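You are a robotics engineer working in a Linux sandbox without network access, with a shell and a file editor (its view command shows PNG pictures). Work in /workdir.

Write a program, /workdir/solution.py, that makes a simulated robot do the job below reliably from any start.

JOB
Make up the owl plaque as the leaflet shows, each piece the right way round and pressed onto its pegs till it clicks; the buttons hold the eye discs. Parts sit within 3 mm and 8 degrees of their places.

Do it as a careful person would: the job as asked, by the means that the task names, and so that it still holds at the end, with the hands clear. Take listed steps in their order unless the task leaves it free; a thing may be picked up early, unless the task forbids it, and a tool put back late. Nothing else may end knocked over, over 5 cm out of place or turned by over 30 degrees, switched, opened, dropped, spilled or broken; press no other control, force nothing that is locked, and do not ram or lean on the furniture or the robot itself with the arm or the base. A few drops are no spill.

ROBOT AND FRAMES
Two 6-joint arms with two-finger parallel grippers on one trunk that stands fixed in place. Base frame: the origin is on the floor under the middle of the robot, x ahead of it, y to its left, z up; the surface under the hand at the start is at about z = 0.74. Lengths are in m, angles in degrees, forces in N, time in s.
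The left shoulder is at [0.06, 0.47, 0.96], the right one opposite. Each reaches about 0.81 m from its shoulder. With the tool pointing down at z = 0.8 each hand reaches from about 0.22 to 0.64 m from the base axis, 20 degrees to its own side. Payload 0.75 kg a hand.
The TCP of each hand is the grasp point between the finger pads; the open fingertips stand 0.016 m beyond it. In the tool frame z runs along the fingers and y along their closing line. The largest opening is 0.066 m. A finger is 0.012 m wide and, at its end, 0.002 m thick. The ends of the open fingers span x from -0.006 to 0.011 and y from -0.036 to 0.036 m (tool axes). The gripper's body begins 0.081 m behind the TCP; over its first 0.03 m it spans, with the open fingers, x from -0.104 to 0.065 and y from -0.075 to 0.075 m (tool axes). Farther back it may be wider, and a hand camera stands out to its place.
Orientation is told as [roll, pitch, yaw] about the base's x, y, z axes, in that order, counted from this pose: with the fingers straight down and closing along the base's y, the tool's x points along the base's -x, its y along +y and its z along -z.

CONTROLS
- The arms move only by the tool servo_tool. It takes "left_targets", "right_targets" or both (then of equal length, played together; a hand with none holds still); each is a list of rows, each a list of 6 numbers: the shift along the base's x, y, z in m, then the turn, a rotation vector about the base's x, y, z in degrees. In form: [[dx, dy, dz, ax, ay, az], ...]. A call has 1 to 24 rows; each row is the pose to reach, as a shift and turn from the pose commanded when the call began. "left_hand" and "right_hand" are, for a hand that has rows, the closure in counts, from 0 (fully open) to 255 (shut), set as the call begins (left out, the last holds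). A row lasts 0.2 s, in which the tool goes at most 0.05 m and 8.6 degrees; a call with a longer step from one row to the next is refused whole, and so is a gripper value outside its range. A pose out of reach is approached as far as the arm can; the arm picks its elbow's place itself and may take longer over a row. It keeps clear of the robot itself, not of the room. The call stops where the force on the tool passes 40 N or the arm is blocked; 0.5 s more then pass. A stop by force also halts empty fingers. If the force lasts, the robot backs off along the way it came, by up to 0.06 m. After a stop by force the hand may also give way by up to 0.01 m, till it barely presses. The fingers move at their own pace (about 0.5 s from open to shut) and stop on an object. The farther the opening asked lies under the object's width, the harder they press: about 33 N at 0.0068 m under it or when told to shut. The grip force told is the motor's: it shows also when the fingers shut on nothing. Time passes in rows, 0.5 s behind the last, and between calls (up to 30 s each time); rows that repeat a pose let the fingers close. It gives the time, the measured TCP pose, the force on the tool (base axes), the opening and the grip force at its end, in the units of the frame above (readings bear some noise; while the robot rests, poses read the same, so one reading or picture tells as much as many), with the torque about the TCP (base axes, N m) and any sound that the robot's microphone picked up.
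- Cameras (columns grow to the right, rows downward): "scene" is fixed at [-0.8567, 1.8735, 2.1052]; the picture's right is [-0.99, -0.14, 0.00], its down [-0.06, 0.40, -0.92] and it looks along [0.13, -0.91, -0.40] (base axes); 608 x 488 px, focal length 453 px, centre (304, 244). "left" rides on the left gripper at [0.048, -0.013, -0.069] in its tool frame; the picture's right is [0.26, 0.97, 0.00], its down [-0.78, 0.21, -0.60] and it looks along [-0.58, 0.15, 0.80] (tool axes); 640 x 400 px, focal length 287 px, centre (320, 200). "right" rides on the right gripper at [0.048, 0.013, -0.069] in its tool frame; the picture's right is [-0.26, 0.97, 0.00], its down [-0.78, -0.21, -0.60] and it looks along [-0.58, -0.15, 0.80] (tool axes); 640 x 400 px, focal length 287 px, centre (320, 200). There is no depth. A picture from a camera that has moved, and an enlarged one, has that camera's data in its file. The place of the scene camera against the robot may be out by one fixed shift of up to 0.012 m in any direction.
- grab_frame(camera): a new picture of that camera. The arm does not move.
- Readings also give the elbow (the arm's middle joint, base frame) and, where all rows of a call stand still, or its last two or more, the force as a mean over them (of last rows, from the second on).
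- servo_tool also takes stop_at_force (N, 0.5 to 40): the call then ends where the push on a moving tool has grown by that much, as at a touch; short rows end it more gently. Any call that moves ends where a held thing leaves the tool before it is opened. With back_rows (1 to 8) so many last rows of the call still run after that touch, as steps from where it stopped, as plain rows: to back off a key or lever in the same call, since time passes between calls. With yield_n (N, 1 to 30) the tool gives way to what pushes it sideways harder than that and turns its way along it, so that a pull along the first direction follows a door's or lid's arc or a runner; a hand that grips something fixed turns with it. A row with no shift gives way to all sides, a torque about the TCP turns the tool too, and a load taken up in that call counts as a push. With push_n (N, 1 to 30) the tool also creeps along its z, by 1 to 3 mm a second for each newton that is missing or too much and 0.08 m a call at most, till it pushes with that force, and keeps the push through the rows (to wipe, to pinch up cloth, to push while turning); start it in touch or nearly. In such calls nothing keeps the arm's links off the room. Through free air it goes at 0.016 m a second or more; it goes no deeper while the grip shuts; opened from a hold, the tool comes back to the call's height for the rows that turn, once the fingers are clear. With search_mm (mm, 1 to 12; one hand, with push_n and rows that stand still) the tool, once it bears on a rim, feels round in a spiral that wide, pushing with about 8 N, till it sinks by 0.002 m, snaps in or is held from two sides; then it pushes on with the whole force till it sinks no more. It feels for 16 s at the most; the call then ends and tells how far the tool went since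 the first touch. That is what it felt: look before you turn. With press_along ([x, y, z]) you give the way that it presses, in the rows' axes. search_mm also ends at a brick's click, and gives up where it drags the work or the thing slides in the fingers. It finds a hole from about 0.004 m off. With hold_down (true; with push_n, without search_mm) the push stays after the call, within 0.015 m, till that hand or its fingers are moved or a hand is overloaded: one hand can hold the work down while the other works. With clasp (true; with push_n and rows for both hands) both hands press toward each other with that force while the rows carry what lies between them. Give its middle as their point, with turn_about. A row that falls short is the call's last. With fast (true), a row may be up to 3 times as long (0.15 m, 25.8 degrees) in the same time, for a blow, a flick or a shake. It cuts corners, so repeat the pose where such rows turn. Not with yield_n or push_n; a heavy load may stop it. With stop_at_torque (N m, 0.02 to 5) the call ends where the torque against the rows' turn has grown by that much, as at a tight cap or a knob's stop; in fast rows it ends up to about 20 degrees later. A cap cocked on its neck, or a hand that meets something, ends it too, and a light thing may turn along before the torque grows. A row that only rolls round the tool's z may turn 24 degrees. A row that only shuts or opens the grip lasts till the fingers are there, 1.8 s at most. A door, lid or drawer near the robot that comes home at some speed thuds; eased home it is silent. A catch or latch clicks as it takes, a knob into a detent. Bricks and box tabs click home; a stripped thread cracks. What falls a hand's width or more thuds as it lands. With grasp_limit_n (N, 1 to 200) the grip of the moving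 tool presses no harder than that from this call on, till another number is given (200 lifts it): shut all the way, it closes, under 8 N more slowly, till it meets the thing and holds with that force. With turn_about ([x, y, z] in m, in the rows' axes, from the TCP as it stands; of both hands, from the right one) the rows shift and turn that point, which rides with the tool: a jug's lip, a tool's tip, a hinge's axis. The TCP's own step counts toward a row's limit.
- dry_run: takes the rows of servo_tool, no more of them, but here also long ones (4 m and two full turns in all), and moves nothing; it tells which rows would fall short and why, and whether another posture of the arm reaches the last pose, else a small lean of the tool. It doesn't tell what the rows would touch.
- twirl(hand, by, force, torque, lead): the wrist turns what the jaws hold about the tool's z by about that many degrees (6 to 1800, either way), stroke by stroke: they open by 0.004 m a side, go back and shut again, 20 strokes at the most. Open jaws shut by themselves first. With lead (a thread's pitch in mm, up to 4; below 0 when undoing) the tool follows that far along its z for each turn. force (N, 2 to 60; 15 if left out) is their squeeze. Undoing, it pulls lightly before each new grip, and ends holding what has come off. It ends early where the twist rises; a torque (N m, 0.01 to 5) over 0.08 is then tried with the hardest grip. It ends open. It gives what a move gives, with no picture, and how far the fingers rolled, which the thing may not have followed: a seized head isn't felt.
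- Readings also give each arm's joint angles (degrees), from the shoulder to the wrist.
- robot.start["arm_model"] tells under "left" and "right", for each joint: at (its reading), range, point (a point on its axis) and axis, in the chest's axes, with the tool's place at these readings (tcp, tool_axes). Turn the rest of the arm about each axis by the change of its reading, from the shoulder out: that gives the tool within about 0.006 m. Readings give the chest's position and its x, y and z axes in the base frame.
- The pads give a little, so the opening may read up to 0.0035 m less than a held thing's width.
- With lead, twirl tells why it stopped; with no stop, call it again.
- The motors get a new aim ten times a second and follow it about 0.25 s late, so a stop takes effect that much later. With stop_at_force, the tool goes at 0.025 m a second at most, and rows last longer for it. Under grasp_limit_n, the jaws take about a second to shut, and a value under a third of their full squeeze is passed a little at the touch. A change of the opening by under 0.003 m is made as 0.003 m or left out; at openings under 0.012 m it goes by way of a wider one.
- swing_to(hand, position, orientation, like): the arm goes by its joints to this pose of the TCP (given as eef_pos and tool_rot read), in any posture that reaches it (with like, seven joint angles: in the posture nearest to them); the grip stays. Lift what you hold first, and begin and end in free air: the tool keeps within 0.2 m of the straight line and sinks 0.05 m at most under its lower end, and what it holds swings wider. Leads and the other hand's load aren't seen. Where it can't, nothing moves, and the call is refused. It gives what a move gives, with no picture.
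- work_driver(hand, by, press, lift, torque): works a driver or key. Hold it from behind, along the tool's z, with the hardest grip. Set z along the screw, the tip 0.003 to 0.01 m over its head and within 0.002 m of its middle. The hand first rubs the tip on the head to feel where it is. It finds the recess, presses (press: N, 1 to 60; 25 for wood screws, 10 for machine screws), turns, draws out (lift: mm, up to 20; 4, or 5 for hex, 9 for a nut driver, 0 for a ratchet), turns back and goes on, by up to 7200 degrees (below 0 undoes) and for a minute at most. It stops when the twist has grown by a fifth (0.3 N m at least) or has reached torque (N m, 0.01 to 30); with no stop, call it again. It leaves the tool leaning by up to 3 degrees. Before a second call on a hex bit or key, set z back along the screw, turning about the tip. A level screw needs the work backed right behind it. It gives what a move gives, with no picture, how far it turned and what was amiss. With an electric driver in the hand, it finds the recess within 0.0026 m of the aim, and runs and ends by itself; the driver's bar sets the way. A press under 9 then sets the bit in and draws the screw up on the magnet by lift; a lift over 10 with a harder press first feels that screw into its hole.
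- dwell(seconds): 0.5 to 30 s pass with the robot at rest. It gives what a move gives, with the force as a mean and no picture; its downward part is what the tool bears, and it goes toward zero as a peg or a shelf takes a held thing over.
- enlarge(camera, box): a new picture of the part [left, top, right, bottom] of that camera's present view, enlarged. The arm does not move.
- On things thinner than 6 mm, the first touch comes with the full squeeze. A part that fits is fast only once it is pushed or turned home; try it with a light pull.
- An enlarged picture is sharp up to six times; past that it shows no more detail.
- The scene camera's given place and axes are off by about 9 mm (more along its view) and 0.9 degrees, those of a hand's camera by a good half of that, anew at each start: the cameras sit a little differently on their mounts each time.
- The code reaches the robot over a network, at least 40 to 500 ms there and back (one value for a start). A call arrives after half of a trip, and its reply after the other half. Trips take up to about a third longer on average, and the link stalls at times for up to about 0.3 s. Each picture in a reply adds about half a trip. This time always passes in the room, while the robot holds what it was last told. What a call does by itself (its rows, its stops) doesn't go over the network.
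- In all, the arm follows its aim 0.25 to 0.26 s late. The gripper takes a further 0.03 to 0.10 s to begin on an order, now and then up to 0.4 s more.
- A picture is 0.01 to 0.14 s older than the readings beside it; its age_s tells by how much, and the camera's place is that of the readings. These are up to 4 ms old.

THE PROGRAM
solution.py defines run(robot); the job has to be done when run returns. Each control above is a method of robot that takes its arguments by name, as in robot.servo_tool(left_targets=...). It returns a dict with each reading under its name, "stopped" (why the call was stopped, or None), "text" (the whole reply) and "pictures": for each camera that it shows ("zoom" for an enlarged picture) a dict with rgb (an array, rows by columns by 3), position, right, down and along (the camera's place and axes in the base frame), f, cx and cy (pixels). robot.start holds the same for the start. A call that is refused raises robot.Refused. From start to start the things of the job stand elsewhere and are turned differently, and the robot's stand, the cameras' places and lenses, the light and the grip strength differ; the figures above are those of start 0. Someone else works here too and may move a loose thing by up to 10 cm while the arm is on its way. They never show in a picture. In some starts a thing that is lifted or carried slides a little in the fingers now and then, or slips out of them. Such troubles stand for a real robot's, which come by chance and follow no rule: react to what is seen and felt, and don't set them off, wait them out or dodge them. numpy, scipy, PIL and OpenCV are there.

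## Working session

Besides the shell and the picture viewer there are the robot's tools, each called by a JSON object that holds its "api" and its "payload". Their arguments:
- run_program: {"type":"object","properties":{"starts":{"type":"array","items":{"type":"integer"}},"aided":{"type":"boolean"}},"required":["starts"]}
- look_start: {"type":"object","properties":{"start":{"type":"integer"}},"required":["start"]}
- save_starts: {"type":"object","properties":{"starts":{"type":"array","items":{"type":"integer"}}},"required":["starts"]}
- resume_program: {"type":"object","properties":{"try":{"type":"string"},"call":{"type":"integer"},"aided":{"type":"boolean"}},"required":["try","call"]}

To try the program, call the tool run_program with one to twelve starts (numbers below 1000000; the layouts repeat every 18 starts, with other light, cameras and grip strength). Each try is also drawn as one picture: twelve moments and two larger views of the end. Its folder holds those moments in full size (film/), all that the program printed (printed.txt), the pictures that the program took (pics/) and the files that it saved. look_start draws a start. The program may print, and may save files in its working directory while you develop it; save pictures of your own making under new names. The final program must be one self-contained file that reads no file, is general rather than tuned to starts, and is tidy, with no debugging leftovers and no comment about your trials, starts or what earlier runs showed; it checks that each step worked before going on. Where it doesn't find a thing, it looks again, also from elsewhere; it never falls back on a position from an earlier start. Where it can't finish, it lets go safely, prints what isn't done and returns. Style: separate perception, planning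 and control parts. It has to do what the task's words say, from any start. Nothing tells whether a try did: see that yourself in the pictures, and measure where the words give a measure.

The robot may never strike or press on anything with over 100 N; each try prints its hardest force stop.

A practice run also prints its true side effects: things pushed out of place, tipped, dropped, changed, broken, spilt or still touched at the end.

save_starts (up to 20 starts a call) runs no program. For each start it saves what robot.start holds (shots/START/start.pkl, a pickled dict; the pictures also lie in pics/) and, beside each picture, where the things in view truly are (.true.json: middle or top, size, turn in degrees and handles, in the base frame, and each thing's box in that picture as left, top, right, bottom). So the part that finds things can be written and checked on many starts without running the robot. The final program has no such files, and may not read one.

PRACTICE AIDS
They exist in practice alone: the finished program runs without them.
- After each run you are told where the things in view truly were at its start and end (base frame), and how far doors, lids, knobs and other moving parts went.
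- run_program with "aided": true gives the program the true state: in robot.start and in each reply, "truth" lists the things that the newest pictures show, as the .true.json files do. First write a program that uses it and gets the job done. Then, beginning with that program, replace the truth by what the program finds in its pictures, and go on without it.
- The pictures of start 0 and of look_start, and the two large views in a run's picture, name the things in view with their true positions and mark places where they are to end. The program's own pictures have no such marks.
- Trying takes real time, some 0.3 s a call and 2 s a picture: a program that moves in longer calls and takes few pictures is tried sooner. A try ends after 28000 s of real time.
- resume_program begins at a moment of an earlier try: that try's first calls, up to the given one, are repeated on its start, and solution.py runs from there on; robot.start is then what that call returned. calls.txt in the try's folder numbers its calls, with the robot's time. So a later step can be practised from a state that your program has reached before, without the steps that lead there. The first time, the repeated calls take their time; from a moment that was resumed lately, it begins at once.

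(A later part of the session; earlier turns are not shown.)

```bash
cd /workdir; ls; ls dev dev/src runs; wc -l dev/src/*.py; cat dev/src/00_head.py dev/src/10_parts.py
```

```text
dev
pics
runs
shots
solution.py
start0
dev:
ba1.py
cal1.py
common.py
ctl0.py
dv.py
e1.py
e2.py
e3.py
e4.py
e5.py
explib.py
fing.py
kin.py
layouts.py
leaf.py
outl.py
outl2.py
src

dev/src:
00_head.py
10_parts.py
20_perception.py
25_finding.py
30_model.py
40_planning.py

runs:
002_start1
003_start0
004_start0
005_start3
006_start3
007_start3
  106 dev/src/00_head.py
  158 dev/src/10_parts.py
  181 dev/src/20_perception.py
   57 dev/src/25_finding.py
  184 dev/src/30_model.py
  157 dev/src/40_planning.py
  843 total
"""Make up the owl plaque: press its nine pieces onto the back board in the leaflet's order.

The arms' readings are some degrees out, so the program calibrates both arms on the board while it
works, and steers every grasp and every push by what the hand's own camera sees.
Lengths are in metres and angles in radians unless a name says otherwise; poses are 4 x 4 matrices.
"""
import itertools
from collections import namedtuple

import cv2
import numpy as np
from scipy import ndimage
from scipy.spatial.transform import Rotation

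MM = 0.001
DEG = np.pi / 180
TABLE_Z = 0.74


# ======================================================================================
# Geometry
# ======================================================================================

def frame(position=(0, 0, 0), turn=(0, 0, 0)):
    """The pose with this position and this rotation vector."""
    pose = np.eye(4)
    pose[:3, :3] = cv2.Rodrigues(np.array(turn, float))[0]
    pose[:3, 3] = position
    return pose


def flat(x, y, yaw, z=TABLE_Z):
    return frame((x, y, z), (0, 0, yaw))


def inverse(pose):
    back = np.eye(4)
    back[:3, :3] = pose[:3, :3].T
    back[:3, 3] = -pose[:3, 3] @ pose[:3, :3]
    return back


def apply(pose, points):
    return np.asarray(points) @ pose[:3, :3].T + pose[:3, 3]


def nudge(pose, step):
    """The pose after a shift and a turn (six numbers) in its own axes."""
    return pose @ frame(step[:3], step[3:])


def step_between(start, end):
    """The six numbers with which nudge() takes one pose to the other."""
    change = inverse(start) @ end
    return np.r_[change[:3, 3], Rotation.from_matrix(change[:3, :3]).as_rotvec()]


def raised(pose, height):
    return frame((0, 0, height)) @ pose


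def yaw_of(pose):
    return np.arctan2(pose[1, 0], pose[0, 0])


def tilt_of(pose):
    return np.arccos(np.clip(pose[2, 2], -1, 1))


def distance(first, second):
    """How far apart two poses are, seen from above."""
    return np.linalg.norm(first[:2, 3] - second[:2, 3])


def wrap(angle):
    return (angle + np.pi) % (2 * np.pi) - np.pi


def at_height(points, z):
    return np.c_[points, np.broadcast_to(z, len(points))]


def oval(x, half_length, half_width, count=32):
    angles = np.linspace(0, 2 * np.pi, count, endpoint=False)
    return np.c_[x + half_length * np.cos(angles), half_width * np.sin(angles)] * MM


def mirrored(half):
    """A closed outline, anticlockwise, from its upper half in millimetres."""
    half = np.array(half, float)
    return np.vstack([half, half[-2:0:-1] * [1, -1]]) * MM


def resample(outline, spacing):
    """Evenly spaced points on a closed outline, and the directions in which it runs there."""
    closed = np.vstack([outline, outline[:1]])
    run = np.r_[0, np.cumsum(np.linalg.norm(np.diff(closed, axis=0), axis=1))]
    stops = np.linspace(0, run[-1], int(run[-1] / spacing), endpoint=False)

    def point(where):
        return np.stack([np.interp(where % run[-1], run, closed[:, i]) for i in (0, 1)], axis=1)

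    along = point(stops + 0.8 * MM) - point(stops - 0.8 * MM)
    return point(stops), along / np.linalg.norm(along, axis=1, keepdims=True)


# ======================================================================================
# The parts, the plaque and the gripper
# ======================================================================================

# Colours are (brightness, warmth, greenness): logarithms, counted from the mat's colour.
Colour = namedtuple("Colour", "mean spread")
MAT = Colour((0.0, 0.0, 0.0), (0.60, 0.14, 0.030))
BROWN = Colour((-0.2, 0.62, -0.085), (0.60, 0.16, 0.045))
BARE_WOOD = Colour((0.1, 0.48, -0.05), (0.60, 0.18, 0.050))
GREEN = Colour((-0.25, 0.04, 0.36), (0.60, 0.16, 0.080))
YELLOW = Colour((0.1, 0.83, 0.15), (0.60, 0.20, 0.080))
CREAM = Colour((0.3, 0.2, -0.085), (0.35, 0.11, 0.030))
ORANGE = Colour((-0.15, 1.12, -0.056), (0.60, 0.17, 0.070))
PURPLE = Colour((-0.1, -0.17, -0.46), (0.60, 0.16, 0.110))
WHITE = Colour((0.45, -0.01, -0.125), (0.28, 0.11, 0.030))
BLACK = Colour((-0.95, 0.02, -0.125), (0.40, 0.14, 0.040))
PAPER = Colour((0.4, 0.03, -0.125), (0.35, 0.14, 0.035))
FINGER = Colour((-1.5, 0.1, -0.11), (0.50, 0.25, 0.060))

# Points on edges, each with the edge's direction, the way out of the part and the part's colour.
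# A `shaded` edge is told by a drop in brightness, any other by a change of colour.
Contour = namedtuple("Contour", "points along outward mean spread shaded")


def contour(points, along, outward, colour, shaded=False):
    count = len(points)
    return Contour(points, along, outward, np.tile(colour.mean, (count, 1)),
                   np.tile(colour.spread, (count, 1)), np.full(count, shaded))


def level_contour(outline, height_mm, colour, shaded=False, spacing=1.5 * MM):
    points, along = resample(outline, spacing)
    return contour(at_height(points, height_mm * MM), at_height(along, 0),
                   at_height(along[:, ::-1] * [1, -1], 0), colour, shaded)


def joined(contours):
    return Contour(*(np.concatenate(column) for column in zip(*contours)))


def chosen(outline, keep):
    return Contour(*(column[keep] for column in outline))


class Shape:
    """A flat part: an outline drawn up from z = 0 to its height, with x towards the owl's head."""

    def __init__(self, name, outline, height_mm, colour, marks=()):
        self.name, self.outline, self.height, self.colour = name, outline, height_mm * MM, colour
        self.radius = np.linalg.norm(outline, axis=1).max()
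        self.round = np.linalg.norm(outline, axis=1).min() > 0.95 * self.radius
        self.corners = np.vstack([at_height(outline, 0), at_height(outline, self.height)])
        self.rim, self.marks = level_contour(outline, height_mm, colour), list(marks)

    def seen_from(self, eye, lifted=False):
        """The edges that show to an eye at this point; a lying part's foot is lost in its shadow."""
        near = np.sum((eye - self.rim.points) * self.rim.outward, axis=1) > 0
        foot = chosen(self.rim._replace(points=self.rim.points * [1, 1, 0]), near)
        if self.colour is BLACK:
            return joined([chosen(self.rim, ~near), foot] + self.marks)
        return joined([self.rim._replace(shaded=near)] + self.marks + [foot] * lifted)


SHORT_PEGS = np.array([(-90, 36), (-90, -36), (-51, 0), (-9, 0), (29, 0),
                       (-28, 51), (2, 51), (-28, -51), (2, -51)]) * MM
EYE_POSTS = np.array([(63, 31), (63, -31)]) * MM
PEG_TOPS = [level_contour(oval(0, 2.2, 2.2) + peg, top_mm, BARE_WOOD, shaded=True)
            for pegs, top_mm in ((SHORT_PEGS, 15), (EYE_POSTS, 25.5)) for peg in pegs]
BOARD = Shape("board", mirrored([
    (101.9, 0), (101.3, 11), (99.3, 21.8), (99.1, 25.8), (100.7, 29.4), (118.7, 59.5), (119.2, 61.3),
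    (118.5, 63), (116.7, 63.8), (69.7, 65.8), (66.7, 66.1), (60.8, 67.3), (55.9, 67.7), (49.9, 67.1),
    (46, 66.1), (41.4, 64.2), (35.4, 60.7), (33.4, 60.2), (30.6, 60.9), (20.3, 67), (12, 70.5),
    (4.3, 72.9), (-3.5, 74.6), (-12.4, 75.4), (-16.4, 75.5), (-27.4, 74.7), (-33.3, 73.5), (-40, 71.7),
    (-47.5, 68.7), (-52, 66.7), (-61.5, 61.1), (-64.7, 58.7), (-70.8, 53.5), (-73.4, 52), (-75.3, 51.8),
    (-93.3, 51.7), (-96.3, 51.5), (-99.2, 50.7), (-101.4, 48.8), (-102.2, 46.9), (-102.5, 45),
    (-102.6, 0)]), 8, BROWN, marks=PEG_TOPS)
PERCH = Shape("perch", mirrored([
    (64.9, 0), (64.9, 3), (64.4, 5.1), (63.2, 6.7), (61.8, 7.5), (60, 7.9), (-60, 7.9), (-61.8, 7.5),
    (-63.2, 6.7), (-64.4, 5.1), (-64.9, 3), (-64.9, 0)]), 11, GREEN,
    marks=[level_contour(oval(x, 2.15, 7.3), 11, YELLOW) for x in (-17, -11.8, -6.6, 6.6, 11.8, 17)])
BELLY = Shape("belly", mirrored([
    (39.9, 0), (39.7, 2.9), (38.8, 6.1), (37.6, 9), (36.3, 11), (33, 14.5), (30.8, 16.2), (27.9, 17.7),
    (24.7, 18.9), (20.3, 19.8), (-3.6, 23.3), (-8.7, 23.8), (-15.7, 23.8), (-20, 23), (-25.4, 20.9),
    (-28.9, 19), (-31.6, 16.9), (-34.5, 14.1), (-36.8, 11.1), (-38.6, 7.2), (-39.5, 4), (-39.9, 0)]),
    11, CREAM)
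BEAK = Shape("beak", mirrored([
    (12.9, 0), (12.7, 0.9), (8.3, 9.2), (7.4, 10.1), (6.6, 10.4), (5.7, 10.4), (-11.4, 2.1),
    (-12.5, 1.2), (-12.9, 0)]), 11, ORANGE)
WING = Shape("wing", mirrored([
    (41.9, 0), (41.6, 2.9), (40.9, 5.3), (39.7, 7.6), (37.8, 10), (35.6, 11.7), (33.1, 13), (30.6, 13.7),
    (27.7, 14), (18.5, 14), (-3.7, 13.2), (-9.1, 12.7), (-11.9, 12.2), (-17, 10.9), (-24.7, 8.4),
    (-40, 2.9), (-40.7, 2.4), (-41.6, 1.3), (-41.9, 0)]), 11, PURPLE)
DISC = Shape("eye disc", oval(0, 22.9, 22.9, 48), 10, WHITE,
             marks=[level_contour(oval(0, 5.1, 5.1)[::-1], 10, WHITE, shaded=True)])
BUTTON = Shape("eye button", oval(0, 12.9, 12.9), 10, BLACK)
PIECES = (PERCH, BELLY, WING, DISC, BUTTON, BEAK)

# Where a piece belongs on the board, and how far up the peg under it stands.
Place = namedtuple("Place", "shape pose peg_height")


def places(shape, spots, z_mm=8, peg_mm=7, yaw=0):
    return [Place(shape, flat(x * MM, y * MM, yaw, z_mm * MM), peg_mm * MM) for x, y in spots]


STEPS = [places(PERCH, [(-90, 0)], yaw=90 * DEG),
         places(BELLY, [(-30, 0)]),
         places(BEAK, [(26, 0)]),
         places(WING, [(-22, 51), (-22, -51)]),
         places(DISC, [(63, 31), (63, -31)], peg_mm=18),
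         places(BUTTON, [(63, 31), (63, -31)], z_mm=18, peg_mm=8)]

# Ways to pinch a piece: the middle between the pads, the turn of the tool against the piece, the width.
Pinch = namedtuple("Pinch", "x y yaw width")


def pinches(x_mm, y_mm, yaw_deg, width_mm):
    return [Pinch(x_mm * MM, y_mm * MM, (yaw_deg + half) * DEG, width_mm * MM) for half in (0, 180)]


PINCHES = {PERCH: pinches(0, 0, 0, 16), BELLY: pinches(0, 0, 0, 47), WING: pinches(9, 0, 0, 27.2),
           BEAK: pinches(2.8, -1.6, 25.9, 19.2) + pinches(2.8, 1.6, -25.9, 19.2),
           DISC: pinches(0, 0, 0, 45.6)[:1], BUTTON: pinches(0, 0, 0, 26)[:1]}

LEAFLET_SIZE = np.array([0.193, 0.42, 0.265])

FULL_OPENING = 66 * MM
TOOL_DOWN = np.diag([-1.0, 1, -1, 1])
FINGERTIP = np.array([3.3, 0, 16.6]) * MM
FINGERTIP_WIDTH = 10 * MM

# The finger on the tool's +y side, with its pad at y = 0: its blade and knuckle, and three of its edges.
FINGER_HULLS = [np.array(hull) * MM for hull in (
    [(8.3, 0, 16.6), (8.3, 1.6, 16.6), (-1.7, 0, 16.6), (-1.7, 1.6, 16.6), (19, 25, -35), (22, 5, -42),
     (-23, 5, -45), (-23, 26, -45)],
    [(19, 5, -37), (19, 27, -37), (29, 5, -46), (29, 27, -46), (30, 5, -58), (30, 27, -58),
     (-23, 5, -45), (-23, 27, -45)])]
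FINGER_EDGES = [((7, 0, 16.6), (-0.3, 0, 16.6), (0, 0, 1), 8),
                ((8.71, 2.49, 14.6), (13.94, 13.93, -11.4), (1, 1, 0), 16),
                ((-2.34, 0.18, 14.6), (-13.69, 3.22, -18.4), (-1, -1, 0), 16)]
GRIPPER_BODY = np.array([point for point in itertools.product(
    np.linspace(-0.104, 0.065, 7), np.linspace(-0.075, 0.075, 7), (-0.081, -0.13, -0.2))])


def finger_hulls(opening):
    return [(hull + [0, opening / 2, 0]) * [1, side, 1] for hull in FINGER_HULLS for side in (1, -1)]


def finger_contour(opening):
    parts = []
    for (first, last, outward, count), side in itertools.product(FINGER_EDGES, (1, -1)):
        mirror = np.array([1, side, 1])
        points = (np.linspace(first, last, count) * MM + [0, opening / 2, 0]) * mirror
        along = (points[-1] - points[0]) / np.linalg.norm(points[-1] - points[0])
        parts.append(contour(points, np.tile(along, (count, 1)), np.tile(outward * mirror, (count, 1)), FINGER))
    return joined(parts)
```

```bash
cd /workdir; cat dev/src/20_perception.py dev/src/25_finding.py
```

```text
# ======================================================================================
# Perception
# ======================================================================================

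def colour_of(rgb):
    logs = np.log(np.maximum(rgb, 0.01))
    red, green, blue = np.moveaxis(logs, -1, 0)
    return np.stack([logs.mean(axis=-1), red - blue, green - (red + blue) / 2], axis=-1)


def unlikeness(colours, mean, spread):
    return np.linalg.norm((colours - np.float32(mean)) / np.float32(spread), axis=-1)


def sample(image, pixels):
    pixels = np.float32(pixels) - 0.5
    return cv2.remap(image, pixels[..., 0], pixels[..., 1], cv2.INTER_LINEAR,
                     borderMode=cv2.BORDER_REPLICATE)


class View:
    """A hand camera's picture, balanced on the mat's colour, and the pose it was taken from."""

    def __init__(self, picture, camera, last_mat=None):
        self.camera = camera
        self.focal, self.centre = picture["f"], np.array([picture["cx"], picture["cy"]])
        rgb = cv2.GaussianBlur(np.float32(picture["rgb"]), (0, 0), 0.6) + 8
        light, warmth, green = np.moveaxis(colour_of(cv2.blur(rgb, (5, 5))[::3, ::3]), -1, 0)
        on_mat = (green > 0.09) & (green < 0.3) & (np.abs(warmth) < 0.45) & (light > 3.9)
        if on_mat.mean() > 0.02:
            self.mat = np.median(rgb[::3, ::3][on_mat], axis=0)
        else:
            self.mat = np.float32([140, 152, 130]) if last_mat is None else last_mat
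        self.image = rgb / self.mat
        self.hidden = np.zeros(rgb.shape[:2], np.uint8)

    def project(self, points, camera=None):
        local = apply(inverse(self.camera if camera is None else camera), points)
        return self.centre + self.focal * local[..., :2] / np.maximum(local[..., 2:], 5 * MM)

    def without(self, hulls, margin=5):
        """The same view with these convex bodies masked out."""
        other = object.__new__(View)
        other.__dict__.update(self.__dict__, hidden=self.hidden.copy())
        for hull in hulls:
            if apply(inverse(self.camera), hull)[:, 2].min() > 0:
                corners = cv2.convexHull(np.int32(self.project(hull)))
                cv2.fillConvexPoly(other.hidden, corners, 1)
                cv2.polylines(other.hidden, [corners], True, 1, 2 * margin + 1)
        return other

    def shows(self, pixels, border=3):
        height, width = self.hidden.shape
        inside = np.all((pixels > border) & (pixels < [width - border, height - border]), axis=-1)
        column, row = np.moveaxis(np.int32(pixels * inside[..., None]), -1, 0)
        return inside & (self.hidden[row, column] == 0)

    def from_above(self, colour, grid, z):
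        """Per grid point at height z: 1 where the colour is seen, -1 where not, 0 where unknown."""
        pixels = self.project(np.dstack([grid, np.full(grid.shape[:2], z)]))
        colours = colour_of(sample(cv2.blur(self.image, (2, 2), anchor=(0, 0)), pixels - 0.5))
        return np.float32(np.clip(2.8 - unlikeness(colours, *colour), -1, 1) * self.shows(pixels))


# Edges found in a picture: the part's points, the pixels and normals that they belong on, and weights.
Edges = namedtuple("Edges", "points pixels normals weights")
Fit = namedtuple("Fit", "pose edges seen agreement")


def edge_scores(profile, outline, gap):
    """How much each step of each profile, less `gap` steps at its ends, looks like the edge sought."""
    smooth = ndimage.gaussian_filter1d(profile, 1.2, axis=1)
    red, green, blue = np.moveaxis(ndimage.gaussian_filter1d(profile, 1.4, axis=1, order=1), -1, 0)
    fade, shaded = -(red + green + blue) / 3, outline.shaded[:, None]
    slope = np.where(shaded, fade, np.sqrt((0.3 * fade) ** 2 + (red - blue) ** 2 + (2 * green - red - blue) ** 2))
    colours = colour_of(smooth)
    unlike = unlikeness(colours, outline.mean[:, None], outline.spread[:, None])
    inner, outer = np.s_[:, :-2 * gap], np.s_[:, 2 * gap:]
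    change = np.where(shaded, (colours[inner][..., 0] - colours[outer][..., 0]) / 0.25,
                      (unlike[outer] - unlike[inner]) / 2.5)
    sharpness = np.tanh(np.maximum(slope / smooth.mean(axis=-1), 0)[:, gap:-gap] / 0.03)
    return sharpness * np.clip(change, 0, 1) * np.exp(-(unlike[inner] / 4) ** 2), slope


def trace(view, outline, pose, reach):
    """Look across each visible point of a contour for its edge, up to `reach` pixels away."""
    outline = chosen(outline, view.shows(view.project(apply(pose, outline.points))))
    world = apply(pose, outline.points)
    if len(world) == 0:
        return Edges(world, np.zeros((0, 2)), np.zeros((0, 2)), np.zeros(0))
    pixels = view.project(world)
    along, out = (view.project(world + 0.1 * MM * way @ pose[:3, :3].T) - pixels
                  for way in (outline.along, outline.outward))
    along /= np.linalg.norm(along, axis=1, keepdims=True) + 1e-12
    normals = along[:, ::-1] * [1, -1]
    normals *= np.where(np.sum(normals * out, axis=1) < 0, -1, 1)[:, None]

    gap = 5
    offsets = np.arange(-2 * reach - gap, 2 * reach + gap + 1) / 2
    line = pixels[:, None] + offsets[:, None] * normals[:, None]
    profile = sum(sample(view.image, line + side * along[:, None]) for side in (-1, 0, 1)) / 3
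    score, slope = edge_scores(profile, outline, gap)
    before, middle, after = (slope[:, gap + k:len(offsets) - gap + k] for k in (-1, 0, 1))
    score *= (middle >= before) & (middle > after) & view.shows(line[:, gap:-gap])
    best = np.argmax(score * np.exp(-(offsets[gap:-gap] / reach) ** 2), axis=1)
    pick = np.arange(len(best)), best
    bend = np.minimum(before[pick] - 2 * middle[pick] + after[pick], -1e-9)
    where = offsets[gap + best] + np.clip((before[pick] - after[pick]) / (2 * bend), -0.5, 0.5) / 2
    return Edges(outline.points, pixels + where[:, None] * normals, normals, np.minimum(score[pick] / 0.4, 1))


def misses(view, edges, pose, camera=None):
    """By how many pixels the edges lie outside those of the part at this pose."""
    return np.sum((edges.pixels - view.project(apply(pose, edges.points), camera)) * edges.normals, axis=1)


def fit(view, outline_from, pose, spread, reach=3 * MM, prior=None):
    """Settle a part's pose on its edges; `spread` is how far it may stray from `prior`, in its own axes."""
    prior, spread = pose if prior is None else prior, np.array(spread)
    scale = view.focal / np.linalg.norm(pose[:3, 3] - view.camera[:3, 3])
    noise = np.hypot(0.4, 0.15 * MM * scale)
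    trust = 0.25 / noise ** 2
    pixels, reaches = reach * scale, [2, 2]
    while pixels > 2.5:
        reaches.insert(-2, int(np.ceil(pixels)))
        pixels *= 0.6
    for pixels in reaches:
        outline = outline_from(apply(inverse(pose), view.camera[:3, 3]))
        edges = trace(view, outline, pose, pixels)
        for width in max(pixels / 2, noise), max(pixels / 3, noise), max(pixels / 4, noise):
            error = misses(view, edges, pose)
            slopes = np.stack([(error - misses(view, edges, nudge(pose, 1e-6 * axis))) / 1e-6
                               for axis in np.eye(6)], axis=1)
            weights = edges.weights / (1 + (error / width / 1.5) ** 2) ** 2 * trust
            normal = slopes.T @ (weights[:, None] * slopes) + np.diag(spread ** -2)
            pose = nudge(pose, np.linalg.solve(normal, slopes.T @ (weights * error)
                                               + step_between(pose, prior) / spread ** 2))
    agreeing = edges.weights * np.exp(-(misses(view, edges, pose) / (2.5 * noise)) ** 4)
    return Fit(pose, edges._replace(weights=agreeing * trust), len(agreeing) / len(outline.points),
               agreeing.sum() / max(len(agreeing), 8))


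def grid_around(centre, half_size, cell):
    return np.dstack(np.meshgrid(*(np.arange(c - h, c + h, cell)
                                   for c, h in zip(centre, np.broadcast_to(half_size, 2)))))


def stencil(outline, yaw, cell, band):
    """Weights that answer to a band inside a turned outline against a band outside it."""
    half = int((np.linalg.norm(outline, axis=1).max() + band) / cell) + 2
    corners = apply(flat(0, 0, yaw, 0), at_height(outline, 0))[:, :2] / cell + half
    mask = np.zeros((2 * half + 1,) * 2, np.uint8)
    cv2.fillPoly(mask, [np.int32(np.round(corners * 16))], 1, shift=4)
    inside, outside = (m & (cv2.distanceTransform(np.uint8(m), cv2.DIST_L2, 3) <= band / cell)
                       for m in (mask == 1, mask == 0))
    return np.float32(inside / inside.sum() - outside / outside.sum()) / 2


def search(view, shape, centre, half_size, z=TABLE_Z, count=3):
    """Rough poses of a shape lying flat at height z near `centre`, the likeliest first."""
    cell = np.clip(shape.radius / 25, 1.2 * MM, 3 * MM)
    grid = grid_around(centre, np.add(half_size, shape.radius), cell)
    evidence = view.from_above(shape.colour, grid, z + shape.height / 2)
    if np.sum(evidence > 0.5) * cell ** 2 < 0.2 * cv2.contourArea(np.float32(shape.outline)):
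        return []
    yaws = [0] if shape.round else np.arange(0, 360, 5 if shape is BOARD else 10) * DEG
    band = np.clip(shape.radius / 6, 5 * MM, 12 * MM)
    scores = np.stack([cv2.filter2D(evidence, -1, stencil(shape.outline, yaw, cell, band),
                                    borderType=cv2.BORDER_CONSTANT) for yaw in yaws])
    poses = []
    for _ in range(count):
        turn, row, column = np.unravel_index(np.argmax(scores), scores.shape)
        if scores[turn, row, column] < 0.2:
            break
        poses.append(flat(*grid[row, column], yaws[turn], z))
        alike = np.abs(wrap(np.array(yaws) - yaws[turn])) < 40 * DEG
        near = np.linalg.norm(grid - grid[row, column], axis=-1) < max(shape.radius * 0.6, 12 * MM)
        scores[alike[:, None, None] & near] = 0
    return poses


def convincing(found, seen=0.3):
    return bool(found is not None and found.seen >= seen and found.agreement >= 0.6)


def merit(found):
    return found.agreement * min(found.seen + 0.3, 1)


def lying_spread(shape, lean):
    """How freely a lying part is fitted; `lean` holds the doubts about its height and two tilts."""
    return np.r_[0.02, 0.02, lean, 1e-4 if shape.round else 0.3]


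def find_all(view, shape, centre, half_size, lean, z=TABLE_Z, count=3):
    """The well-fitting poses of a shape that lies at height z near `centre`, the best first."""
    reach = 12 * MM if shape is BOARD else 5 * MM
    fits = [fit(view, shape.seen_from, pose, lying_spread(shape, lean), reach)
            for pose in search(view, shape, centre, half_size, z, count)]
    return sorted(filter(convincing, fits), key=merit, reverse=True)


def track(view, shape, pose, lean, half_size):
    """The shape where it is expected or, if it has been moved, within `half_size` of there."""
    found = fit(view, shape.seen_from, pose, lying_spread(shape, lean))
    if convincing(found, seen=0.1) and found.agreement > 0.8:
        return found
    fits = find_all(view, shape, pose[:2, 3], half_size, lean, pose[2, 3])
    return max(fits + [found] * convincing(found, seen=0.1), key=lambda f: f.agreement, default=None)


def find_fingers(view, tool, opening):
    outline = finger_contour(opening)
    starts = [(0, 0, 0), (6, 0, 0), (-6, 0, 0), (0, 6, 0), (0, -6, 0)]
    return max((fit(view, lambda eye: outline, tool @ frame(np.array(start) * MM),
                    [6 * MM] * 3 + [0.5 * DEG] * 3, 8 * MM, tool) for start in starts), key=merit)


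def find_leaflet(views):
    """The pose of the middle of the leaflet's foot, with x pointing away from the robot, or None."""
    cell, band = 4 * MM, 0.02
    grid = grid_around((0.6, 0), (0.3, 0.7), cell)
    paper, mat = (np.clip(sum(np.maximum(view.from_above(colour, grid, TABLE_Z), 0) for view in views), 0, 1)
                  for colour in (PAPER, MAT))
    window = grid_around((0, 0), (20.5 * cell, 64.5 * cell), cell) + cell / 2
    best = 0.25, None
    for yaw in np.arange(-20, 20.1, 1.5) * DEG:
        ahead, aside = np.moveaxis(window @ flat(0, 0, yaw)[:2, :2], -1, 0)
        within = np.abs(aside) < LEAFLET_SIZE[1] / 2
        sheet = within & (ahead > 0) & (ahead < band)
        around = (np.abs(aside) < LEAFLET_SIZE[1] / 2 + band) & (np.abs(ahead) < band) & ~sheet
        weights = np.float32(sheet / sheet.sum() - around / around.sum()) / 4
        score = cv2.filter2D(paper - mat, -1, weights, borderType=cv2.BORDER_CONSTANT)
        if score.max() > best[0]:
            best = score.max(), flat(*grid[np.unravel_index(score.argmax(), score.shape)], yaw)
    return best[1]
```

```bash
cd /workdir; cat dev/src/30_model.py dev/src/40_planning.py
```

```text
# ======================================================================================
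# Kinematics and calibration
# ======================================================================================

def camera_pose(picture):
    axes = np.array([picture["right"], picture["down"], picture["along"]]).T
    return frame(picture["position"], Rotation.from_matrix(axes).as_rotvec())


def tool_pose(reply, side):
    turn = Rotation.from_euler("xyz", reply[side + "_tool_rot"], degrees=True).as_rotvec()
    return frame(reply[side + "_eef_pos"], turn) @ TOOL_DOWN


def gap_to(pose, goal):
    """Shift and rotation vector from a pose to a goal, in the base's axes."""
    return np.r_[goal[:3, 3] - pose[:3, 3], Rotation.from_matrix(goal[:3, :3] @ pose[:3, :3].T).as_rotvec()]


class Kinematics:
    """An arm's six turning joints as the robot's own model gives them."""
    JOINTS = [0, 1, 3, 4, 5, 6]
    ELBOW, PITCH, ROLL = 2, 4, 5

    def __init__(self, start, side):
        model = start["arm_model"][side]
        chest = frame(start["chest position"], Rotation.from_matrix(np.array(start["chest axes"]).T).as_rotvec())
        self.home, self.limits = (np.array(model[key])[self.JOINTS] * DEG for key in ("at", "range"))
        self.points = apply(chest, np.array(model["point"])[self.JOINTS])
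        axes = np.array(model["axis"])[self.JOINTS] @ chest[:3, :3].T
        self.axes = axes / np.linalg.norm(axes, axis=1, keepdims=True)
        self.tool = chest @ frame(model["tcp"], Rotation.from_matrix(np.array(model["tool_axes"]).T).as_rotvec())
        self.mount = inverse(self.tool) @ camera_pose(start["pictures"][side])

    def _chain(self, joints):
        pose, links = np.eye(4), []
        for axis, point, angle in zip(self.axes, self.points, joints - self.home):
            turn = frame(turn=axis * angle)
            turn[:3, 3] = point - turn[:3, :3] @ point
            pose = pose @ turn
            links.append(pose)
        return pose @ self.tool, np.array(links)

    def pose(self, joints):
        return self._chain(joints)[0]

    def jacobian(self, joints):
        pose, links = self._chain(joints)
        axes, points = (np.einsum("nij,nj->ni", links[:, :3, :3], v) for v in (self.axes, self.points))
        return np.vstack([np.cross(axes, pose[:3, 3] - points - links[:, :3, 3]).T, axes.T])

    def guess(self, goal):
        """Rough joint angles, elbow up, for a pose with the fingers pointing down."""
        reach = goal[:3, 3] - 0.2 * goal[:3, 2] - self.points[1]
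        bearing, sense = np.arctan2(reach[1], reach[0]), np.sign(self.axes[0, 2])
        elbow = 2 * np.arccos(min(np.linalg.norm(reach) / 0.606, 0.98))
        return np.array([sense * bearing, 1.5 - elbow / 2 - 0.2, elbow, 0, 1.8 - elbow / 2,
                         wrap(sense * (bearing - yaw_of(goal @ TOOL_DOWN)))])

    def solve(self, goal, joints):
        """Joint angles near the given ones that reach the pose, or None."""
        scale = np.array([1, 1, 1, 0.2, 0.2, 0.2])
        for _ in range(15):
            error = gap_to(self.pose(joints), goal) * scale
            if np.linalg.norm(error) < 1e-5:
                return joints
            slopes = self.jacobian(joints) * scale[:, None]
            step = np.linalg.solve(slopes.T @ slopes + 1e-6 * np.eye(6), slopes.T @ error)
            joints = joints + step * min(1, 0.4 / np.abs(step).max())
        return None

    def read(self, reply, side):
        """The joint angles of a reply, sharpened by its more finely given tool position."""
        joints = np.array(reply[side + "_joint angles"])[self.JOINTS] * DEG
        weights = np.array([14, 14, 14, 1, 1, 1])
        slopes = np.vstack([self.jacobian(joints) * weights[:, None], np.eye(6)])
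        error = np.r_[gap_to(self.pose(joints), tool_pose(reply, side)) * weights, np.zeros(6)]
        return joints + np.linalg.lstsq(slopes, error, rcond=None)[0]


class Calibration:
    """A Kalman filter over both arms' errors and the poses of the board and of the piece to be picked.

    An arm has an offset at each joint, a small further error that holds only near the posture of its
    last picture, and a shift and turn of its camera on the mount.
    """
    SLOTS = {"left": np.arange(18), "right": np.arange(18, 36),
             "board": np.arange(36, 39), "piece": np.arange(39, 42)}
    OFFSETS, LOCAL, MOUNT = slice(0, 6), slice(6, 12), slice(12, 18)
    ARM_DOUBT = np.r_[np.array([1.5, 2, 2, 3, 3, 3]) * DEG, np.full(6, 0.08 * DEG),
                      np.array([3.5, 3.5, 7]) * MM, np.full(3, 0.5 * DEG)]
    THING_DOUBT = np.array([0.05, 0.05, 0.3])

    def __init__(self, arms):
        self.arms = arms
        self.state = np.zeros(42)
        self.covariance = np.diag(np.r_[np.tile(self.ARM_DOUBT, 2), np.tile(self.THING_DOUBT, 2)] ** 2)
        self.last_posture = {side: arm.home for side, arm in arms.items()}

    def _nearness(self, side, joints):
        return np.exp(-np.linalg.norm(joints - self.last_posture[side]) / (25 * DEG))

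    def joint_errors(self, side, joints, state=None):
        errors = (self.state if state is None else state)[self.SLOTS[side]]
        return errors[self.OFFSETS] + self._nearness(side, joints) * errors[self.LOCAL]

    def tool(self, side, joints, state=None):
        return self.arms[side].pose(joints + self.joint_errors(side, joints, state))

    def mount(self, side, state=None):
        return nudge(self.arms[side].mount, (self.state if state is None else state)[self.SLOTS[side]][self.MOUNT])

    def camera(self, side, joints, state=None):
        return self.tool(side, joints, state) @ self.mount(side, state)

    def thing(self, name, state=None):
        return flat(*(self.state if state is None else state)[self.SLOTS[name]])

    def arrive(self, side, joints):
        """Note the posture of a new picture: the local errors fade with the way gone since the last."""
        local, nearness = self.SLOTS[side][self.LOCAL], self._nearness(side, joints)
        self.state[local] *= nearness
        self.covariance[local] *= nearness
        self.covariance[:, local] *= nearness
        self.covariance[local, local] += (1 - nearness ** 2) * self.ARM_DOUBT[self.LOCAL] ** 2
        self.last_posture[side] = joints

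    def restart(self, name, pose):
        slot = self.SLOTS[name]
        self.state[slot] = *pose[:2, 3], yaw_of(pose)
        self.covariance[slot] = self.covariance[:, slot] = 0
        self.covariance[slot, slot] = self.THING_DOUBT ** 2

    def loosen(self, name):
        """The thing has been touched and may have shifted a little."""
        slot = self.SLOTS[name]
        self.covariance[slot, slot] += np.array([2 * MM, 2 * MM, 1.5 * DEG]) ** 2

    def _doubt(self, side, joints, pose_from, indices):
        """By how much a thing may seem displaced in a picture, in its own axes."""
        camera, pose = self.camera(side, joints), pose_from(self.state)
        slopes = self._slopes(lambda state: step_between(
            pose, camera @ inverse(self.camera(side, joints, state)) @ pose_from(state)), self.state, indices)[1]
        return np.sqrt(np.diag(slopes @ self.covariance @ slopes.T))

    def lean(self, side, joints, pose):
        """How far the height and the two tilts of a thing lying at this pose may seem to be out."""
        doubt = self._doubt(side, joints, lambda state: pose, self.SLOTS[side])
        return 1.5 * doubt[2:5] + [0.3 * MM, 0.05 * DEG, 0.05 * DEG]

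    def see_thing(self, side, joints, view, name, found):
        """Take in the edges of the board or the piece; one that has been moved is started afresh."""
        indices = np.r_[self.SLOTS[side], self.SLOTS[name]]
        doubt = self._doubt(side, joints, lambda state: self.thing(name, state), indices)
        jump = step_between(self.thing(name), found.pose)
        if np.any(np.abs(jump[[0, 1, 5]]) > np.minimum(3 * doubt[[0, 1, 5]] + [MM, MM, DEG], [0.05, 0.05, 0.2])):
            self.restart(name, found.pose)
        self._update(lambda state: misses(view, found.edges, self.thing(name, state), self.camera(side, joints, state)),
                     found.edges.weights, indices)

    def see_fingers(self, side, view, found):
        self._update(lambda state: misses(view, found.edges, np.eye(4), self.mount(side, state)),
                     found.edges.weights, self.SLOTS[side][self.MOUNT])

    @staticmethod
    def _slopes(function, state, indices):
        value = function(state)
        slopes = np.zeros((len(value), len(state)))
        for index in indices:
            slopes[:, index] = (function(state + 1e-6 * np.eye(len(state))[index]) - value) / 1e-6
        return value, slopes

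    def _update(self, errors, weights, indices):
        known, state = np.linalg.inv(self.covariance), self.state
        for _ in range(3):
            value, slopes = self._slopes(errors, state, indices)
            total = known + slopes.T @ (weights[:, None] * slopes)
            state = state - np.linalg.solve(total, slopes.T @ (weights * value) + known @ (state - self.state))
        covariance = np.linalg.inv(total)
        # A large correction rests on a rough linearisation, so a little of it stays in doubt.
        self.covariance = (covariance + covariance.T) / 2 + np.diag((0.03 * (state - self.state)) ** 2)
        self.state = state


# ======================================================================================
# Planning
# ======================================================================================

SIDES = ("left", "right")
TIP_CLEARANCE = 2 * MM
CARRY_HEIGHT = 45 * MM
OPENING_MARGIN = 14 * MM
TILTS = np.array([0, 8, -8, 16, -16, 24, -24, 32]) * DEG

# A piece, or any other flat thing, where it lies.
Thing = namedtuple("Thing", "shape pose")
# One hand takes a piece from `source` to `goal`; `turn` tells which of its equal poses the goal is.
Transfer = namedtuple("Transfer", "cost side pinch tilt source goal turn")


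def grip_pose(pinch, tilt):
    """The tool's pose in the axes of the piece that it pinches, leaning about its closing line."""
    pad = 3 * MM
    height = TIP_CLEARANCE + FINGERTIP_WIDTH / 2 * abs(np.sin(tilt)) + pad * np.cos(tilt)
    return (flat(pinch.x, pinch.y, pinch.yaw, height) @ frame(turn=(0, tilt, 0)) @ TOOL_DOWN
            @ frame([0, 0, pad] - FINGERTIP))


def equal_turns(shape):
    """The turns about its middle that leave a piece as it was."""
    return np.arange(0, 360, 20 if shape.round else 180 if shape is PERCH else 360) * DEG


def turned(pose, turn):
    return pose @ frame(turn=(0, 0, turn))


def room_between(points, things):
    """The least distance, seen from above, from the points to any of the things."""
    room = 0.05
    for shape, pose in things:
        local = apply(inverse(pose), points)[:, :2]
        if np.linalg.norm(local, axis=1).min() < shape.radius + room:
            outline = np.float32(shape.outline / MM)
            room = min(room, *(-cv2.pointPolygonTest(outline, tuple(point / MM), True) * MM for point in local))
    return room


def penalty(value, good, bad):
    """0 on the good side of `good`, rising to 1 at `bad`, and endless beyond."""
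    share = (value - good) / (bad - good)
    return np.inf if share > 1 else max(share, 0) ** 2


class Planner:
    """Chooses hands, grips and paths that the arms reach and that keep clear of the leaflet."""

    def __init__(self, calibration):
        self.calibration = calibration
        self.leaflet = None
        self.leaflet_margin = 30 * MM

    def joints_for(self, side, tool, near=None):
        """The joint readings at which the tool truly stands at this pose, or None."""
        arm = self.calibration.arms[side]
        joints = arm.solve(tool, arm.guess(tool) if near is None else near)
        if joints is None:
            return None
        joints = joints - self.calibration.joint_errors(side, joints - self.calibration.joint_errors(side, joints))
        if near is None:
            joints[arm.ROLL] = wrap(joints[arm.ROLL])
        return joints

    def leaflet_room(self, tool):
        if self.leaflet is None:
            return np.inf
        fingers = np.vstack(finger_hulls(FULL_OPENING))
        x, y, z = apply(inverse(self.leaflet) @ tool, np.vstack([GRIPPER_BODY, fingers])).T
        depth, width, height = LEAFLET_SIZE
        off_face = (z * depth - x * height) / np.hypot(depth, height)
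        return np.max([off_face, np.abs(y) - width / 2, z - height], axis=0).min() - self.leaflet_margin

    def strain(self, side, tool):
        """How awkward a pose is for an arm: 0 if easy, endless if out of reach or too near the leaflet."""
        arm = self.calibration.arms[side]
        cost = 2 * penalty(self.leaflet_room(tool), 25 * MM, 0)
        joints = self.joints_for(side, tool) if cost < np.inf else None
        if joints is None:
            return np.inf
        spare = np.minimum(joints - arm.limits[:, 0], arm.limits[:, 1] - joints)
        return (cost + 3 * penalty(joints[arm.ELBOW], 60 * DEG, 20 * DEG) + penalty(spare.min(), 20 * DEG, 8 * DEG)
                + penalty(joints[arm.PITCH], 100 * DEG, 114 * DEG) + 0.05 * abs(joints[arm.ROLL]))

    def _best_turn(self, side, thing, pinch, tilt, neighbours, margin):
        """The cost of standing at a piece with a given grip, and the best of its equal turns."""
        half = pinch.width / 2
        across = [half, half + margin / 2, half + margin / 2 + 6 * MM]
        fingers = apply(flat(pinch.x, pinch.y, pinch.yaw, 0), [
            (x, sign * y, 0) for x in (-8 * MM, 0, 8 * MM) for y in across for sign in (1, -1)])
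        best = np.inf, 0
        for turn in equal_turns(thing.shape):
            pose = turned(thing.pose, turn)
            tool = pose @ grip_pose(pinch, tilt)
            cost = self.strain(side, tool)
            if cost < best[0]:
                cost += 0.2 * self.strain(side, raised(tool, CARRY_HEIGHT))
                cost += 3 * penalty(room_between(apply(pose, fingers), neighbours), 5 * MM, -4 * MM)
                best = min(best, (cost, turn))
        return best

    def transfer(self, piece, goal, around_piece, around_goal, sides=SIDES, tilts=TILTS):
        """The easiest way to take a piece to a goal pose in one go, or None."""
        best = Transfer(np.inf, *[None] * 6)
        for tilt, side, pinch in itertools.product(tilts, sides, PINCHES[piece.shape]):
            cost = (tilt / ((20 if tilt > 0 else 16) * DEG)) ** 2
            if cost < best.cost:
                placing, turn = self._best_turn(side, Thing(piece.shape, goal), pinch, tilt, around_goal, 5 * MM)
                if cost + placing < best.cost:
                    picking, source = self._best_turn(side, piece, pinch, tilt, around_piece, OPENING_MARGIN)
                    if cost + placing + picking < best.cost:
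                        best = Transfer(cost + placing + picking, side, pinch, tilt, turned(piece.pose, source),
                                        goal, turn)
        return best if best.cost < np.inf else None

    def path(self, side, start, goal):
        """Joint rows from one posture to another, drawn back towards the robot if the leaflet asks for it."""
        best = -np.inf, None
        for back in np.arange(0, 0.2, 0.04):
            stops = [start, goal] if back == 0 else [
                start, self._drawn_back(side, start, back), self._drawn_back(side, goal, back), goal]
            rows = [row for first, last in zip(stops, stops[1:]) for row in self._leg(side, first, last)]
            room = [self.leaflet_room(self.calibration.tool(side, row)) for row in [start] + rows]
            if min(room) >= min(room[0], room[-1], 15 * MM) - 2 * MM:
                return rows
            if min(room) > best[0]:
                best = min(room), rows
        return best[1]

    def _drawn_back(self, side, joints, way):
        arm = self.calibration.arms[side]
        pose = arm.pose(joints)
        moved = arm.solve(frame((-min(way, max(pose[0, 3] - 0.27, 0)), 0, way / 3)) @ pose, joints)
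        return joints if moved is None else moved

    def _leg(self, side, start, goal):
        """Rows that turn the joints evenly while the fingertips' true height changes evenly too."""
        arm = self.calibration.arms[side]
        shares = np.linspace(0, 1, 9)[:, None]
        steps = np.array([gap_to(*pair) for pair in itertools.pairwise(map(arm.pose, start + shares * (goal - start)))])
        count = int(8 * max(np.linalg.norm(steps[:, :3], axis=1).max() / 0.033,
                            np.linalg.norm(steps[:, 3:], axis=1).max() / (7.5 * DEG))) + 1
        low, high = (apply(self.calibration.tool(side, end), FINGERTIP)[2] for end in (start, goal))
        rows = []
        for share in np.arange(1, count) / count:
            joints = start + share * (goal - start)
            sag = low + share * (high - low) - apply(self.calibration.tool(side, joints), FINGERTIP)[2]
            level = arm.solve(raised(arm.pose(joints), sag), joints)
            rows.append(joints if level is None else level)
        return rows + [goal]
```

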